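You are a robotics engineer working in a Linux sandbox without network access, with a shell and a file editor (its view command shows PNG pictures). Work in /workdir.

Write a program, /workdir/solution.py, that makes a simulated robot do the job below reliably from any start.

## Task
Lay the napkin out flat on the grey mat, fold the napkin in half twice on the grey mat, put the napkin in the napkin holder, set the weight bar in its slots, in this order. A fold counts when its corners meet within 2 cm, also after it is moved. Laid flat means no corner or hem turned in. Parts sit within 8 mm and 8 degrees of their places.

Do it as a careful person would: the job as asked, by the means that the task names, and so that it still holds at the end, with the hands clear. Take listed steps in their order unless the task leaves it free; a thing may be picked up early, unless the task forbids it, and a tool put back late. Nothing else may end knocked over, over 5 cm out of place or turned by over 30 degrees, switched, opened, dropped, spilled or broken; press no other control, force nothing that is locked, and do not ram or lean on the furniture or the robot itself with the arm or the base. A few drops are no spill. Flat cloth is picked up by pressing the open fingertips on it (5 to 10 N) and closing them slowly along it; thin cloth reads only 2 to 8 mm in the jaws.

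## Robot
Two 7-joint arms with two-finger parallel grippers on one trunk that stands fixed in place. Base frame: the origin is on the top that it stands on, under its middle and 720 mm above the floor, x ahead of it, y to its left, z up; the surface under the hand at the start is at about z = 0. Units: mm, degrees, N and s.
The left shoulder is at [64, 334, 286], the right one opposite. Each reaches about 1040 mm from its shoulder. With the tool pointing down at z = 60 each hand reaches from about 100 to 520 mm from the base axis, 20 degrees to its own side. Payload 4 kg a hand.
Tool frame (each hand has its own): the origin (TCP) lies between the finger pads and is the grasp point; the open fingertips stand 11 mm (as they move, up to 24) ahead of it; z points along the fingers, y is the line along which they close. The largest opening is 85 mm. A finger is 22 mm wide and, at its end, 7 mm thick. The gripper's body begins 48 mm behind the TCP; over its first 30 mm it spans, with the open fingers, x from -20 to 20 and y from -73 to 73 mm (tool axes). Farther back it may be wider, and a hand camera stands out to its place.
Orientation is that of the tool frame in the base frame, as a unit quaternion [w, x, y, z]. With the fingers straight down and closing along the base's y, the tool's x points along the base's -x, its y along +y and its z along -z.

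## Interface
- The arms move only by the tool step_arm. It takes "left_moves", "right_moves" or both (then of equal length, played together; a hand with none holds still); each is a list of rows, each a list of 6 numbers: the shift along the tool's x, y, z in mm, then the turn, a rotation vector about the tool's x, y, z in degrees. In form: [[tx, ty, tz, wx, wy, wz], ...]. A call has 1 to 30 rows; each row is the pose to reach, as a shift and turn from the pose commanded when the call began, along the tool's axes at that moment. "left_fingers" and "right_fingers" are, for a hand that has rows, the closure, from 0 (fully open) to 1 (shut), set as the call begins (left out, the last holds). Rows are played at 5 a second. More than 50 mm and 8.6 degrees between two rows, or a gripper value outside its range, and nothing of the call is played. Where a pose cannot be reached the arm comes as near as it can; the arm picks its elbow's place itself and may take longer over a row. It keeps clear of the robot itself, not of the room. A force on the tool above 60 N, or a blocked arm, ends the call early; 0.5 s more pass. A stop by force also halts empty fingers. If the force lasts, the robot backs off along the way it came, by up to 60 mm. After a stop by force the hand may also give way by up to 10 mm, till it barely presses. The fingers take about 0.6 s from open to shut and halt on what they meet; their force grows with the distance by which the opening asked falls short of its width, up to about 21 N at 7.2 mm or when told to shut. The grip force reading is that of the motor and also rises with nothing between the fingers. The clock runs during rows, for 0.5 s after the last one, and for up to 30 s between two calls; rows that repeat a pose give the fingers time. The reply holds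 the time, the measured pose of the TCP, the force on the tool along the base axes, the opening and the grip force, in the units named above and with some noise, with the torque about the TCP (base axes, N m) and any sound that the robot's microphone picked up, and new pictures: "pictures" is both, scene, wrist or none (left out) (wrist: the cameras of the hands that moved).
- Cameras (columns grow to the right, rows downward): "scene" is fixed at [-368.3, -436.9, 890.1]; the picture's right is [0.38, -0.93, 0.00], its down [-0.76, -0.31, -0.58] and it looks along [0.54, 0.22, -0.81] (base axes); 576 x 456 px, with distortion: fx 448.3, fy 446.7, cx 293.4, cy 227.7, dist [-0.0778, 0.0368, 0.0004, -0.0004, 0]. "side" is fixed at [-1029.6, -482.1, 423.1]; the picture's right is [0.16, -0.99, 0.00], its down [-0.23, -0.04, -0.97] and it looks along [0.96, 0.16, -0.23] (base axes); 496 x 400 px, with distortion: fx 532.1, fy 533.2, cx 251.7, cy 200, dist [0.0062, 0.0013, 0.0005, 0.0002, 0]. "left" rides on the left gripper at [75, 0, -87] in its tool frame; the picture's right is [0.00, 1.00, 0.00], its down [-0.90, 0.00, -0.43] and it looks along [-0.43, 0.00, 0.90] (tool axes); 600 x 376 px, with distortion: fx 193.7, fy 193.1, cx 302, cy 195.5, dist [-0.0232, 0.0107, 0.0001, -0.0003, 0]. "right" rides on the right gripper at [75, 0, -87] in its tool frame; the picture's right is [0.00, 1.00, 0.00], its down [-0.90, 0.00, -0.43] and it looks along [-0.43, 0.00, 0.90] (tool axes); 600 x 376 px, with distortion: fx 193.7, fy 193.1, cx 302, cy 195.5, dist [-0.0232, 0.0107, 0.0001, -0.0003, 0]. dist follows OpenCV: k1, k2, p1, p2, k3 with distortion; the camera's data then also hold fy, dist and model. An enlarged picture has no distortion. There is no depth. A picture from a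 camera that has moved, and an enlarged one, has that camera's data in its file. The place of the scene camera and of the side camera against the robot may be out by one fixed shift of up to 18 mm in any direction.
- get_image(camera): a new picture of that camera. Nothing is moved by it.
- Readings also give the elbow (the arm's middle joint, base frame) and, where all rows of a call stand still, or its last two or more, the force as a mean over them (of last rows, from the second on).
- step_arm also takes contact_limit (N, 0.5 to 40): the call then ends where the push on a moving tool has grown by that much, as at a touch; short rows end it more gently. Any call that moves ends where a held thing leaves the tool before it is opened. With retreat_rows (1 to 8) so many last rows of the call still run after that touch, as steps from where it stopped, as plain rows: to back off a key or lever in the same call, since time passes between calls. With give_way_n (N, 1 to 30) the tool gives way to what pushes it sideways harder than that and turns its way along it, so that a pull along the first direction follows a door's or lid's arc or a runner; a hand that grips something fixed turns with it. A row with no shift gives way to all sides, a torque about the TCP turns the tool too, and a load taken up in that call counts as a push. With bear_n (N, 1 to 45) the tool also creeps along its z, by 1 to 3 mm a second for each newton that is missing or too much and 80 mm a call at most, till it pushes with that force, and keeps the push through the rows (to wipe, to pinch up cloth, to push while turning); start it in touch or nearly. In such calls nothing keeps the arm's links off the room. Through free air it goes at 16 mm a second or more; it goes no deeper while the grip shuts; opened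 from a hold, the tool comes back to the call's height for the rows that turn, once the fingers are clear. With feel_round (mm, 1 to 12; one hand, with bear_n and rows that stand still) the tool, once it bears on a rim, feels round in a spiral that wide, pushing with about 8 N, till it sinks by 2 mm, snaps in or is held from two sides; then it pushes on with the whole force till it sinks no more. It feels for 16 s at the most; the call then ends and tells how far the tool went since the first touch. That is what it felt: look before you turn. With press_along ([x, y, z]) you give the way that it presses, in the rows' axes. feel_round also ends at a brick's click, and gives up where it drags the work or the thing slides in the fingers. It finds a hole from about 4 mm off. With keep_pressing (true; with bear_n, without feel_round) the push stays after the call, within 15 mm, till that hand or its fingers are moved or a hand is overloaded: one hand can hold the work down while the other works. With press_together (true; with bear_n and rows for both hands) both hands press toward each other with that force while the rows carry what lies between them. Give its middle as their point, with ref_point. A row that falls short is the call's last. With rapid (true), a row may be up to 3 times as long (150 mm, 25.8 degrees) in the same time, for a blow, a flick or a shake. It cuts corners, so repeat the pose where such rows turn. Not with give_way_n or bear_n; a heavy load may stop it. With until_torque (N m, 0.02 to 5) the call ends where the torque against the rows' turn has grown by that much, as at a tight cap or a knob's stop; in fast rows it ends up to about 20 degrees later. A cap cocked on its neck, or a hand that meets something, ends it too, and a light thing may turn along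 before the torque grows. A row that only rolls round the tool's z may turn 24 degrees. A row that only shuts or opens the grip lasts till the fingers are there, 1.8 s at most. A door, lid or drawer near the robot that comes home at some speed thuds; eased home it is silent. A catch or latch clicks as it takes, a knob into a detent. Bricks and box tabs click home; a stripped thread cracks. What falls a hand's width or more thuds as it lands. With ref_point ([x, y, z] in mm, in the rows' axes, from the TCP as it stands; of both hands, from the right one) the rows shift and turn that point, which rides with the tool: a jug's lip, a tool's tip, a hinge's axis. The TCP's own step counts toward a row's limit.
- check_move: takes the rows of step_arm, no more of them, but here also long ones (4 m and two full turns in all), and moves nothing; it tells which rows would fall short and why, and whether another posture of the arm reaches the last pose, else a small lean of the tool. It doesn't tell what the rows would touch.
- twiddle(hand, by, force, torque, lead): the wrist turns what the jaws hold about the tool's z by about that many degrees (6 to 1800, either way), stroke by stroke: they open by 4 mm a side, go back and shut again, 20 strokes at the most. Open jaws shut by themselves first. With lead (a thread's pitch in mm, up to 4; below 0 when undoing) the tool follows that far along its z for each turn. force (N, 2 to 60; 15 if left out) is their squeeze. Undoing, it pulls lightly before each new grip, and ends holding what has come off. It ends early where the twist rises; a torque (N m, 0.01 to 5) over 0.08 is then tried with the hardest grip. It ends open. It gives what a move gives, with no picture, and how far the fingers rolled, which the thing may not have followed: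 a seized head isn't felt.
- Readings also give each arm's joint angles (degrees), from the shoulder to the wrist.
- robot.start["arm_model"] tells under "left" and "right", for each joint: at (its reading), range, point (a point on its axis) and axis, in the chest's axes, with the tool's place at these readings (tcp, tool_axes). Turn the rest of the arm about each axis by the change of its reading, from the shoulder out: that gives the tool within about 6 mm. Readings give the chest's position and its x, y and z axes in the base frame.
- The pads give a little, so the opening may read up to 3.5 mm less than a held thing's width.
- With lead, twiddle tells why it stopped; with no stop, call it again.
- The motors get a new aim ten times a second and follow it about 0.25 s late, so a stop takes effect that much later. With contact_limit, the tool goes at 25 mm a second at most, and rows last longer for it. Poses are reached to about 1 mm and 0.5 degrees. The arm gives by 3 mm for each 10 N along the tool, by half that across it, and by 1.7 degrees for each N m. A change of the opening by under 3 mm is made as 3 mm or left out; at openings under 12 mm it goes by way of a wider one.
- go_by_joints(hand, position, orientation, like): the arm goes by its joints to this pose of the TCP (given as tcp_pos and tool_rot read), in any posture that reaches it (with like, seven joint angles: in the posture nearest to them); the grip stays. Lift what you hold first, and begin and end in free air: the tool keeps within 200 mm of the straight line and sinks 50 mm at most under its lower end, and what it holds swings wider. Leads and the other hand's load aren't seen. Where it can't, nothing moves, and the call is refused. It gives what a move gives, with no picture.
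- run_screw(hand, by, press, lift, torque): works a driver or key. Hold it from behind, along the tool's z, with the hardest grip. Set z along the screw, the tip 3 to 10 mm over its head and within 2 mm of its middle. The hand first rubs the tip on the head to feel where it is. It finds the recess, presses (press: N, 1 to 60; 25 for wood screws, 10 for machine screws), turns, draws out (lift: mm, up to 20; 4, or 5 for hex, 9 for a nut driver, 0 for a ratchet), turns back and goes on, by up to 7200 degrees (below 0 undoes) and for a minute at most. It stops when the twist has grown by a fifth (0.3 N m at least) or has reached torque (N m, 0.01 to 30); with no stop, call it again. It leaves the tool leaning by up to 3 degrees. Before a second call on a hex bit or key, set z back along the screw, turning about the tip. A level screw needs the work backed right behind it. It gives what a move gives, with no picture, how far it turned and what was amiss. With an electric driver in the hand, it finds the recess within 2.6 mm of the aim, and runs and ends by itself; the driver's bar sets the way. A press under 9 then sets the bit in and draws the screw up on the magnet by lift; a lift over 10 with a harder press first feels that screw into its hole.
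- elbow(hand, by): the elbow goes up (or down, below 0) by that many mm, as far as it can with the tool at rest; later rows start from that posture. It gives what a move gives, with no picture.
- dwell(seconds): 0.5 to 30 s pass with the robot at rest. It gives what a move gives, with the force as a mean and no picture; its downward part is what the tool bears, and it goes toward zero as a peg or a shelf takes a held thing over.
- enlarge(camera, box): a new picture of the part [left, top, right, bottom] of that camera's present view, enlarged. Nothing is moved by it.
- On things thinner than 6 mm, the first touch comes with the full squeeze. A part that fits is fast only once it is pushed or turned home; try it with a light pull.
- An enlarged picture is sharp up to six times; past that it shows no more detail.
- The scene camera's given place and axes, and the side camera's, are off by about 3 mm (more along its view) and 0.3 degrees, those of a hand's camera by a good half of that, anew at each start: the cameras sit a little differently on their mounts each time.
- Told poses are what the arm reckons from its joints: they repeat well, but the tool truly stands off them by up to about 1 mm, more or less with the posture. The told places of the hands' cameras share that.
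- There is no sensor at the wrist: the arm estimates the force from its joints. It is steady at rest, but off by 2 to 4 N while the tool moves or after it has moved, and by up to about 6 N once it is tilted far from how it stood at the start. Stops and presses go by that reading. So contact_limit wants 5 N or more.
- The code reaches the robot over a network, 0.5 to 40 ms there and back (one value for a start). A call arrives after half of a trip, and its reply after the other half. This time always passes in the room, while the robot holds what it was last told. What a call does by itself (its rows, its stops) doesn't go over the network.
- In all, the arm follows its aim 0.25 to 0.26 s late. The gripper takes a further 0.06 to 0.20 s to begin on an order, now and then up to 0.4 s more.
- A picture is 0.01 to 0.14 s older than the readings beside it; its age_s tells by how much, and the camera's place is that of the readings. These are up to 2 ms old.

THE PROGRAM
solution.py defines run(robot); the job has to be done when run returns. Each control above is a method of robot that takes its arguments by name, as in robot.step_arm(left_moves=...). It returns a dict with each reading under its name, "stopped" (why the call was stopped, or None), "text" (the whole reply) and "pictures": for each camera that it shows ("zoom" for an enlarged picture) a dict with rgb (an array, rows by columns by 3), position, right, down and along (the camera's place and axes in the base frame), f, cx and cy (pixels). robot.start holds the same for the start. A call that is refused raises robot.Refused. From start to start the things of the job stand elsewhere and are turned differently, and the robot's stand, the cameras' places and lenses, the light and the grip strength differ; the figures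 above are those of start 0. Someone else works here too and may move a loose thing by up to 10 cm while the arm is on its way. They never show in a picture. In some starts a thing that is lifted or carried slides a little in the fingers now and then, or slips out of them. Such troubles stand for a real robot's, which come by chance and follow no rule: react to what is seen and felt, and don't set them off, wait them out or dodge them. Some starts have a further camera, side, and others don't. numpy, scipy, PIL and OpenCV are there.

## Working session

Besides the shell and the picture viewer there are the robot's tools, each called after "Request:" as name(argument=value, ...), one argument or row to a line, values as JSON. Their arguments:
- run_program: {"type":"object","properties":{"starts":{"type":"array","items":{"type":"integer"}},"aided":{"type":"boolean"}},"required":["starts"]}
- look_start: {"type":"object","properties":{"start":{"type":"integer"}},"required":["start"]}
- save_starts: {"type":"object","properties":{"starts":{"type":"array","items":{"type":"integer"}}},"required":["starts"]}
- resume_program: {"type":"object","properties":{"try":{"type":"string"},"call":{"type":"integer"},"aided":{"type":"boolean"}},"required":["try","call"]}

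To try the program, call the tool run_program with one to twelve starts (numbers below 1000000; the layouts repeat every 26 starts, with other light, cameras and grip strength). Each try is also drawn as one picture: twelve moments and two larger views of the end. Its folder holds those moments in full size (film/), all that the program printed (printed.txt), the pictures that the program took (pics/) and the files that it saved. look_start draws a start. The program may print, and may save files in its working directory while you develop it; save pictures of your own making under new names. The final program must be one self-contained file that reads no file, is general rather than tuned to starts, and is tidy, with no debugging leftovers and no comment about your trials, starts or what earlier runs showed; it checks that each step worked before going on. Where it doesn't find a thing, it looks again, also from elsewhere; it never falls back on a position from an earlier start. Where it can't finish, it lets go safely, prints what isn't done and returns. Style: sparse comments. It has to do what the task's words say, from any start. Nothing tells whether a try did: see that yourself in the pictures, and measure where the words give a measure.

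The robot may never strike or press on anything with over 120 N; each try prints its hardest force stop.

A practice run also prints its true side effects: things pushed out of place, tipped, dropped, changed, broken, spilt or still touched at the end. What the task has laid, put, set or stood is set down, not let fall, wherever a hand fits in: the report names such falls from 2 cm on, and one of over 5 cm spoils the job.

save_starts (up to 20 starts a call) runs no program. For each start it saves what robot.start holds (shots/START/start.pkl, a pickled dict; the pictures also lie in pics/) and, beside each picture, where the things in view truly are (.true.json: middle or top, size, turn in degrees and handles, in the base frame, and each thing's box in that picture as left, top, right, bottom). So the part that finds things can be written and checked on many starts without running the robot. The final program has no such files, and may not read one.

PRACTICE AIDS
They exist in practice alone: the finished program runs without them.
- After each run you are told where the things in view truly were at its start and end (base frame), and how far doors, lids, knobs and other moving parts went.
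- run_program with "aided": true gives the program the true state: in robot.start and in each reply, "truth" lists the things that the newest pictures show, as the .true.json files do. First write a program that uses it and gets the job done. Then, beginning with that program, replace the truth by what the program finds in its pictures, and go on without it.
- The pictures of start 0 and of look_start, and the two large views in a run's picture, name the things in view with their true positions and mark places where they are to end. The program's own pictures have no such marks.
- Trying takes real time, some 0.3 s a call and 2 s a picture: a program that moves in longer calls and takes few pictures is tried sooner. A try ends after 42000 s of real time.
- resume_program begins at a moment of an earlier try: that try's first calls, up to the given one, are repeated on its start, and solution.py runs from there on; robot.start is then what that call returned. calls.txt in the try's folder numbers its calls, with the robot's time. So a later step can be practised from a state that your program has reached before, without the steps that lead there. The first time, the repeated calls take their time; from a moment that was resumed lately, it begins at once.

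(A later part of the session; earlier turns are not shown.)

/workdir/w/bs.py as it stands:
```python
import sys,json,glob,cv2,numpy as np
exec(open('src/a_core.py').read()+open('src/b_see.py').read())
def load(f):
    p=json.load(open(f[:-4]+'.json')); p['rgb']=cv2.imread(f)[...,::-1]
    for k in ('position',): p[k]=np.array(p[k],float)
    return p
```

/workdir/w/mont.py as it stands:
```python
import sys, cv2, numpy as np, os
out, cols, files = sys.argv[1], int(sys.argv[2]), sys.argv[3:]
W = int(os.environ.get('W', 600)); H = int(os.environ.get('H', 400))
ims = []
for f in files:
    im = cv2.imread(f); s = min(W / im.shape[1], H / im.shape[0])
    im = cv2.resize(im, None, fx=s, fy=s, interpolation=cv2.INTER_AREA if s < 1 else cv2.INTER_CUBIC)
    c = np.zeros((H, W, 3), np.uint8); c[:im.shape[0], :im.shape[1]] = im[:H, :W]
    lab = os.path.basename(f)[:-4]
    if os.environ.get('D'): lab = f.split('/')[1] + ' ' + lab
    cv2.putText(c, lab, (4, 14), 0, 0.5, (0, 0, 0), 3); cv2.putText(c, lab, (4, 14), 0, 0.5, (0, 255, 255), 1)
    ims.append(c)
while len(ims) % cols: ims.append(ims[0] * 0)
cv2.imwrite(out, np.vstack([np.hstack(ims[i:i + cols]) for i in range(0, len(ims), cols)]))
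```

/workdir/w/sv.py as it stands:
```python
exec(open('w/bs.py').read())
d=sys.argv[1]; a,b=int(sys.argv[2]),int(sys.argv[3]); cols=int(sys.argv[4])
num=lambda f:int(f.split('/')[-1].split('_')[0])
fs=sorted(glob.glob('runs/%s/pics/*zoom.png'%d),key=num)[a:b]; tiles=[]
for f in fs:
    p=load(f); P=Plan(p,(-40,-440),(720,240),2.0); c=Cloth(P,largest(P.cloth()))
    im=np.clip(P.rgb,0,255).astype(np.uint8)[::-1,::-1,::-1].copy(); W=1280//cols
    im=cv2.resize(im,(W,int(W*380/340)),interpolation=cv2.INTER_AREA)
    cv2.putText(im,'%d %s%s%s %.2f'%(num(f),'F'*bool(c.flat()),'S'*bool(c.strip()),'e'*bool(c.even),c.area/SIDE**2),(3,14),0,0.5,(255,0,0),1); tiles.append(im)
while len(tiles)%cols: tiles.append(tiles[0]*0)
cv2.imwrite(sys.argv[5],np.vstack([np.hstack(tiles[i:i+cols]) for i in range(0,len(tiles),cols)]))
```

View /workdir/w/m0.png

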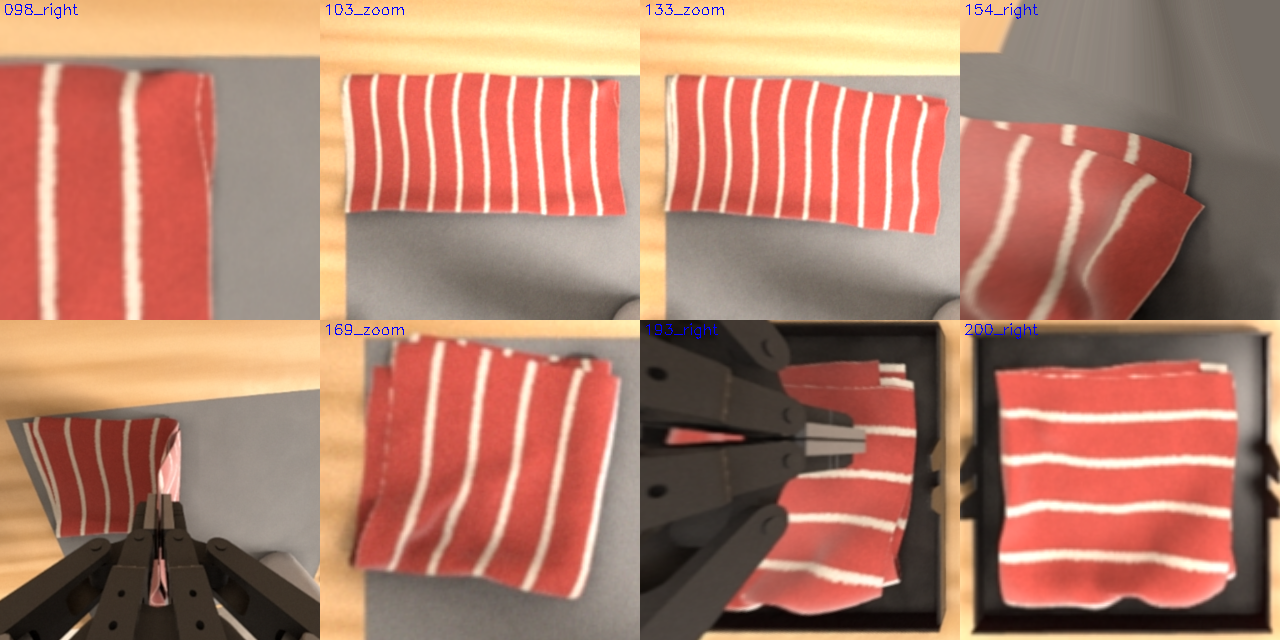

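View /workdir/w/m1.png

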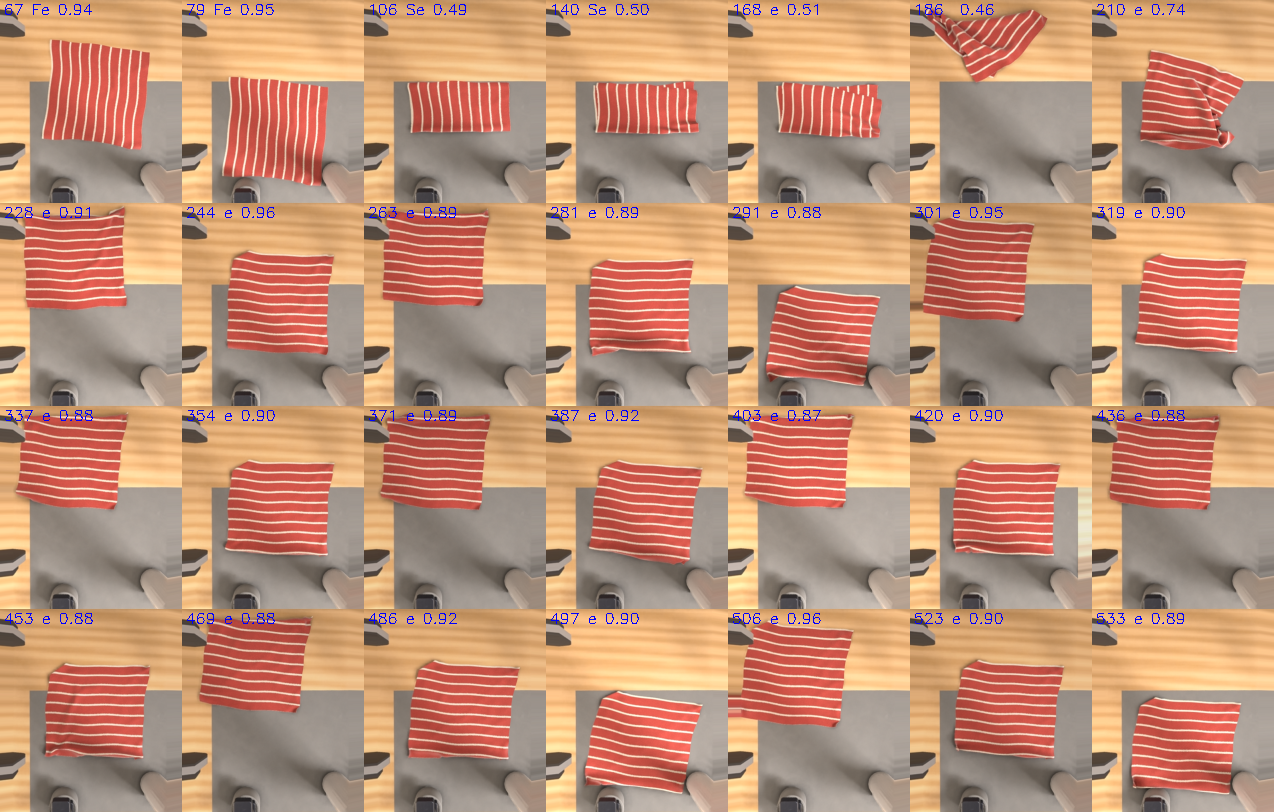

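```bash
cd /workdir; python3 - <<'PY'
import glob,re,json,numpy as np
rows=[]
for run in (181,185,187,191):
    for d in sorted(glob.glob('/workdir/runs/%s_start*'%run)):
        L=open(d+'/log.txt').read().split('\n')
        ii=[k for k,l in enumerate(L) if 'TRUE folds 1' in l]
        if not ii: continue
        i=ii[0]; c=np.array(json.loads(re.search(r'(\[\[.*)',L[i])[1])); 
        w=[re.findall(r' w([\d.]+)',l) for l in L[i:i+40] if l.startswith('take_short')]
        k=[j for j,x in enumerate(w) if 35<float(x[0])<45 and float(x[1])<5]
        if not k: continue
        sq=np.array(json.loads(re.search(r'square (\[.*?\]\])',L[i-1] if 'SEEN' in L[i-1] else L[i-2])[1]))
        rows.append((float(w[k[0]][1]),'%s w%s/%s L%s R%s k%s'%(d.split('start')[1],w[k[0]-1][1],w[k[0]][1],w[k[0]-1][0],str((c[2]-c[1])[:2].tolist()).replace(' ',''),str((sq[1]-c[1][:2]).tolist()).replace(' ',''))))
print(' | '.join(r[1] for r in sorted(rows)))
PY
sed -n 88,104p runs/196_start161/calls.txt | tr '\n' ';'; echo; sed -n 86,100p runs/196_start157/calls.txt | tr '\n' ';'; n=$(grep -n "TRUE folds 1" runs/191_start145/log.txt | head -1 | cut -d: -f1); sed -n "$n,+24p" runs/191_start145/log.txt | cut -c1-150
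```

```text
117 w1.4/1.4 L2.2 R[2,11] k[-168,-20] | 89 w1.6/1.6 L1.6 R[7,8] k[-176,-8] | 91 w1.6/1.6 L1.6 R[10,6] k[-175,-8] | 114 w1.9/1.9 L1.5 R[6,6] k[-178,-12] | 123 w1.9/1.9 L1.9 R[8,5] k[-174,-9] | 148 w1.9/1.9 L1.9 R[10,7] k[-176,-12] | 149 w1.9/1.9 L1.9 R[8,6] k[-173,-10] | 150 w1.9/1.9 L1.6 R[8,8] k[-173,-12] | 151 w1.9/1.9 L1.9 R[9,9] k[-173,-11] | 152 w1.9/1.9 L1.6 R[11,13] k[-171,-10] | 154 w1.9/1.9 L1.9 R[6,4] k[-179,-16] | 92 w1.9/1.9 L1.9 R[7,6] k[-176,-11] | 95 w1.9/1.9 L1.6 R[9,6] k[-176,-8] | 112 w2.0/2.0 L1.7 R[8,5] k[-171,-11] | 113 w2.0/2.0 L1.7 R[6,5] k[-180,-8] | 115 w2.0/2.0 L1.6 R[11,6] k[-178,-13] | 116 w2.0/2.0 L1.7 R[3,3] k[-179,-6] | 118 w2.0/2.0 L2.0 R[8,5] k[-174,-6] | 119 w2.0/2.0 L1.6 R[7,6] k[-177,-11] | 121 w2.0/2.0 L1.7 R[8,5] k[-176,-13] | 122 w2.0/2.0 L1.7 R[9,7] k[-175,-13] | 136 w2.0/2.0 L2.0 R[5,4] k[-177,-10] | 138 w2.0/2.0 L2.0 R[8,7] k[-174,-8] | 139 w2.0/2.0 L2.0 R[8,5] k[-173,-9] | 140 w2.0/2.0 L2.0 R[5,6] k[-181,-9] | 142 w2.0/2.0 L2.0 R[6,8] k[-177,-10] | 143 w2.0/2.0 L2.0 R[10,8] k[-175,-12] | 144 w2.0/2.0 L1.6 R[4,5] k[-181,-8] | 145 w2.0/2.0 L1.6 R[15,12] k[-171,-12] | 147 w2.0/2.0 L2.0 R[8,4] k[-177,-11] | 153 w2.0/2.0 L2.0 R[5,4] k[-179,-6] | 155 w2.0/2.0 L1.7 R[11,8] k[-169,-9] | 83 w2.0/2.0 L2.0 R[10,6] k[-177,-13] | 88 w2.0/2.0 L2.0 R[7,6] k[-178,-16] | 90 w2.0/2.0 L1.6 R[6,5] k[-179,-3] | 93 w2.0/2.0 L2.0 R[8,3] k[-178,-10] | 94 w2.0/2.0 L2.0 R[11,2] k[-176,-19] | 97 w2.0/2.0 L1.6 R[9,4] k[-176,-12] | 98 w2.0/2.0 L1.6 R[6,2] k[-178,-6] | 120 w2.1/2.1 L2.1 R[6,5] k[-178,-8] | 137 w2.1/2.1 L1.5 R[13,8] k[-170,-11] | 141 w2.1/2.1 L2.1 R[6,6] k[-181,-13] | 146 w2.1/2.1 L1.5 R[4,3] k[-178,-13] | 96 w2.4/2.4 L2.1 R[7,3] k[-177,-12]
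88 178.4 s step_arm;89 179.9 s step_arm;90 181.0 s step_arm;91 182.1 s step_arm;92 183.1 s step_arm;93 184.0 s step_arm;94 185.2 s step_arm;95 186.3 s step_arm;96 189.7 s step_arm;97 191.8 s step_arm;98 193.1 s step_arm;99 194.4 s step_arm;100 196.7 s step_arm;101 197.4 s step_arm;102 199.8 s step_arm;103 201.0 s step_arm;104 202.3 s step_arm;
86 172.7 s step_arm;87 173.8 s step_arm;88 175.3 s step_arm;89 176.4 s step_arm;90 177.5 s step_arm;91 178.4 s step_arm;92 179.5 s step_arm;93 180.7 s step_arm;94 181.8 s step_arm;95 185.2 s step_arm;96 187.3 s step_arm;97 188.7 s step_arm;98 190.0 s step_arm;99 192.5 s step_arm;100 193.8 s step_arm;   TRUE folds 1 open 0.52 top 16.0 mid [316.0, -111.0, 2.0] d03 9 d12 20 spread 386.1 [[398,78,1],[404,-299,6],[419,-287,1],[397,87,2]]
take_short_:7    t166.6 r433 l[328,-100,120] F[0,1,0] w70.4 r[420,-400,150] F[0,1,2] w70.4 | [[398,78,1],[404,-299,6],[419,-287,1],[397,87,2]] 0.52 16
take_short_:9    t168.9 r435 l[235,-240,76] F[0,1,0] w64.3 r[312,-355,60] F[2,-1,0] w64.3 | [[398,78,1],[404,-299,6],[419,-287,1],[397,87,2]] 0.52 16.
   EDGE [ 246. -261.] -177 [ 230.7 -261.5]
pinch_fold:2     t170.0 r436 l[237,-262,35] F[0,0,0] w31.2 r[312,-355,60] F[2,-1,0] w64.3 | [[398,78,1],[404,-299,6],[419,-287,1],[397,87,2]] 0.52 16.
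press:2          t170.9 r439 l[237,-261,3] F[-1,0,-2] w31.2 r[312,-355,60] F[2,-1,0] w64.3 | [[398,78,1],[404,-299,6],[419,-287,1],[397,87,2]] 0.52 16
press:2          t172.0 r443 l[237,-261,0] F[-1,4,7] w31.6 r[312,-355,60] F[2,-1,0] w64.3 | [[398,78,1],[404,-299,6],[419,-287,1],[397,87,2]] 0.52 16.
pinch:1          t173.1 r450 l[238,-262,1] F[-1,1,8] w1.6 r[312,-355,60] F[2,-1,0] w64.3 | [[399,73,1],[396,-304,4],[405,-296,2],[398,81,2]] 0.5 16.0
  P take_short_hem second_fold left -3.00 -3.00 7.3 1.6
take_short_:5    t174.8 r460 l[239,-260,44] F[0,-1,-1] w1.6 r[312,-355,60] F[2,-1,0] w64.3 | [[399,70,1],[392,-308,2],[400,-301,1],[398,77,2]] 0.5 68.
take_short_:3    t175.9 r464 l[239,-260,44] F[1,-1,-1] w1.6 r[269,-309,32] F[2,-1,1] w64.3 | [[399,70,1],[392,-308,2],[400,-301,1],[398,77,2]] 0.5 68.
take_short_:4    t177.3 r470 l[239,-260,44] F[0,-1,-1] w1.6 r[267,-264,32] F[1,0,1] w64.3 | [[399,70,1],[389,-308,2],[399,-301,1],[398,77,2]] 0.5 67.0
take_short_:2    t178.2 r475 l[238,-261,28] F[0,-2,0] w1.6 r[295,-262,24] F[2,0,1] w44.4 | [[399,70,1],[386,-307,3],[399,-300,1],[398,77,2]] 0.5 47.0
take_short_:2    t179.3 r481 l[233,-262,13] F[0,1,0] w1.6 r[294,-269,18] F[2,0,2] w24.4 | [[399,70,1],[384,-307,2],[397,-300,1],[398,77,2]] 0.5 27.0
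take_short_:1    t180.5 r487 l[233,-262,13] F[0,1,0] w1.6 r[295,-276,10] F[2,0,4] w2.0 | [[399,70,1],[378,-307,4],[394,-301,1],[398,77,2]] 0.5 28.0
take_short_:1    t181.6 r492 l[233,-262,13] F[0,1,0] w39.6 r[295,-276,10] F[2,0,4] w2.0 | [[399,70,1],[378,-307,4],[394,-301,1],[398,77,2]] 0.51 28.0
take_short_:14   t184.9 r507 l[225,-209,125] F[0,-1,0] w64.8 r[295,-276,10] F[2,0,4] w2.0 | [[399,70,1],[378,-307,4],[394,-301,1],[398,77,2]] 0.51 27.
take_short_:8    t187.0 r521 l[224,-209,124] F[0,-1,0] w64.8 r[294,-242,59] F[1,0,0] w1.6 | [[399,70,1],[342,-293,1],[385,-291,41],[398,77,2]] 0.47 91
take_short_:4    t188.5 r528 l[245,-247,73] F[0,1,0] w64.8 r[294,-242,59] F[0,0,0] w1.6 | [[399,70,1],[342,-293,1],[385,-291,40],[398,77,2]] 0.47 91.0
note:1           t189.2 r532 l[245,-247,73] F[0,1,0] w64.8 r[294,-242,59] F[1,0,0] w1.6 | [[399,70,1],[342,-293,1],[385,-291,40],[398,77,2]] 0.47 91.0
  S around   c1-tip [48,-51,-58] c2-c1 [43,2,39] c1-c0 [-57,-363,0] c3-c0 [-1,7,1] w 64.8 1.6 c0 [399,70,1]
take_short_:1    t190.5 r540 l[245,-247,73] F[0,1,0] w2.0 r[294,-242,59] F[1,0,0] w1.6 | [[399,70,1],[342,-293,1],[385,-291,40],[398,77,2]] 0.46 93.0
take_short_:8    t192.6 r557 l[234,-278,17] F[-3,0,1] w2.0 r[295,-277,14] F[6,2,5] w1.6 | [[399,69,1],[377,-305,6],[392,-302,1],[398,76,2]] 0.49 37.0
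take_short_:1    t193.8 r566 l[232,-278,17] F[-5,3,0] w2.0 r[298,-274,14] F[9,-2,4] w13.6 | [[399,69,1],[379,-307,2],[394,-302,1],[397,76,2]] 0.49 37.
  S corner seen [ 395.5 -301.9] true [[379,-307,2],[394,-302,1]]
```

```bash
cd /workdir && grep -n enlarge runs/196_start157/calls.txt | cut -d: -f2 | tr '\n' ';'; echo; grep -n enlarge runs/196_start161/calls.txt | head -8| cut -d: -f2 | tr '\n' ';'; echo; grep -h "S around" runs/191_start*/log.txt | cut -c12-100; D=1 W=320 H=240 python3 w/mont.py w/m0.png 4 $(for s in 145 152 144 148; do ls runs/191_start$s/s*aroundl.png | head -1; done) $(for s in 145 152 144 148; do ls runs/191_start$s/s*heldl.png | head -1; done)
```

```text
4 8.7 s enlarge;17 41.9 s enlarge;26 65.5 s enlarge;41 93.5 s enlarge;50 111.5 s enlarge;60 134.0 s enlarge;81 165.4 s enlarge;107 204.6 s enlarge;139 261.0 s enlarge;
4 10.3 s enlarge;17 42.9 s enlarge;26 65.9 s enlarge;41 94.4 s enlarge;50 112.8 s enlarge;59 135.3 s enlarge;82 169.9 s enlarge;112 216.2 s enlarge;
  c1-tip [82,-49,-16] c2-c1 [12,8,-1] c1-c0 [-34,-360,40] c3-c0 [7,2,-2] w 63.6 2.0 c0 [3
  c1-tip [48,-51,-58] c2-c1 [43,2,39] c1-c0 [-57,-363,0] c3-c0 [-1,7,1] w 64.8 1.6 c0 [39
  c1-tip [87,-48,-18] c2-c1 [6,2,-4] c1-c0 [-35,-357,40] c3-c0 [-1,5,1] w 63.6 2.0 c0 [40
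  c1-tip [82,-47,-18] c2-c1 [9,7,-1] c1-c0 [-30,-362,38] c3-c0 [5,0,-2] w 63.6 2.1 c0 [40
  c1-tip [93,-41,-14] c2-c1 [4,3,-6] c1-c0 [-19,-350,44] c3-c0 [6,6,-1] w 64.0 2.0 c0 [41
  c1-tip [92,-40,-12] c2-c1 [4,1,-7] c1-c0 [-14,-352,47] c3-c0 [2,6,0] w 63.8 1.9 c0 [400
  c1-tip [85,-46,-14] c2-c1 [20,31,-6] c1-c0 [-28,-359,43] c3-c0 [6,4,-1] w 63.9 1.9 c0 [
  c1-tip [87,-41,-11] c2-c1 [12,8,-5] c1-c0 [-22,-353,46] c3-c0 [3,4,-1] w 63.6 1.9 c0 [4
  c1-tip [92,-37,-13] c2-c1 [10,13,-7] c1-c0 [-15,-350,45] c3-c0 [4,3,-1] w 63.9 1.9 c0 [
  c1-tip [87,-42,-11] c2-c1 [11,12,-8] c1-c0 [-17,-354,48] c3-c0 [-3,8,1] w 63.5 1.9 c0 [
  c1-tip [89,-42,-9] c2-c1 [6,12,-8] c1-c0 [-19,-351,50] c3-c0 [-2,6,1] w 63.5 1.9 c0 [39
  c1-tip [88,-42,-10] c2-c1 [6,2,-5] c1-c0 [-33,-350,49] c3-c0 [3,4,0] w 64.0 2.0 c0 [407
  c1-tip [87,-39,-12] c2-c1 [7,2,-2] c1-c0 [-27,-357,45] c3-c0 [8,-1,-2] w 63.8 1.9 c0 [4
  c1-tip [90,-39,-8] c2-c1 [18,36,-12] c1-c0 [-17,-350,50] c3-c0 [-6,-4,0] w 64.7 2.0 c0 
```

View /workdir/w/m0.png

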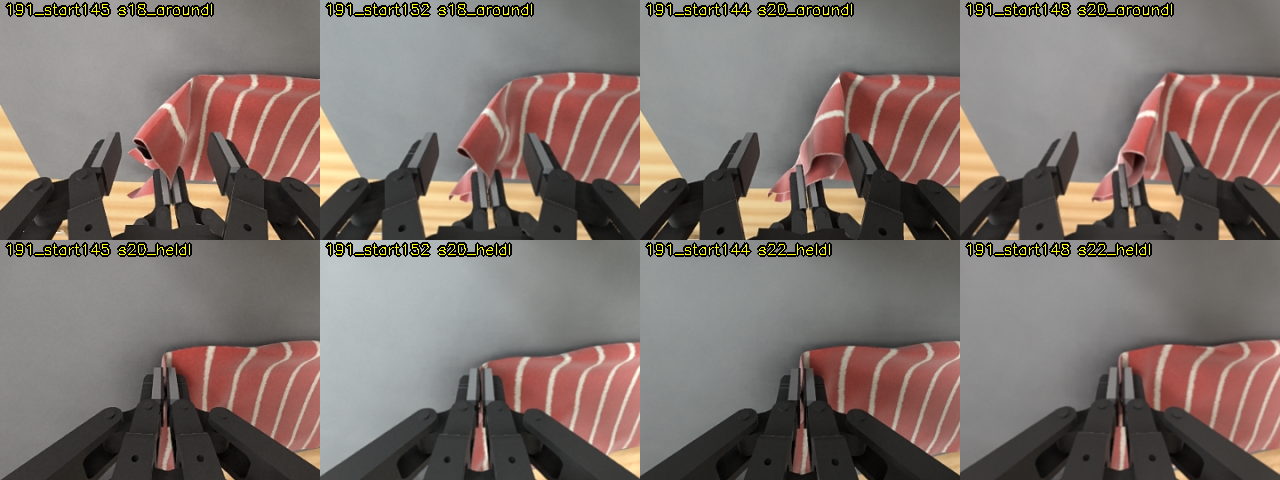

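```bash
cd /workdir && cmp solution.py w/final_196.py && echo same && wc -l solution.py src/*.py && cat mk.sh
```

```text
same
  1229 solution.py
   193 src/a_core.py
   325 src/b_see.py
   110 src/c_hands.py
   610 src/d_job.py
  2467 total
cd /workdir
if [ -n "$1" ]; then cat src/*.py w/dev.py > solution.py; [ -f "$1" ] && cat "$1" >> solution.py; else
python3 - <<'PY'
import glob,re
s=''.join(open(f).read() for f in sorted(glob.glob('src/*.py')))
s=re.sub(r" *self\.note\(.*\)\n","",s).replace("    def note(self, tag):\n        pass\n\n","")
open('solution.py','w').write(s)
PY
fi
python3 -m py_compile solution.py && wc -l solution.py
```

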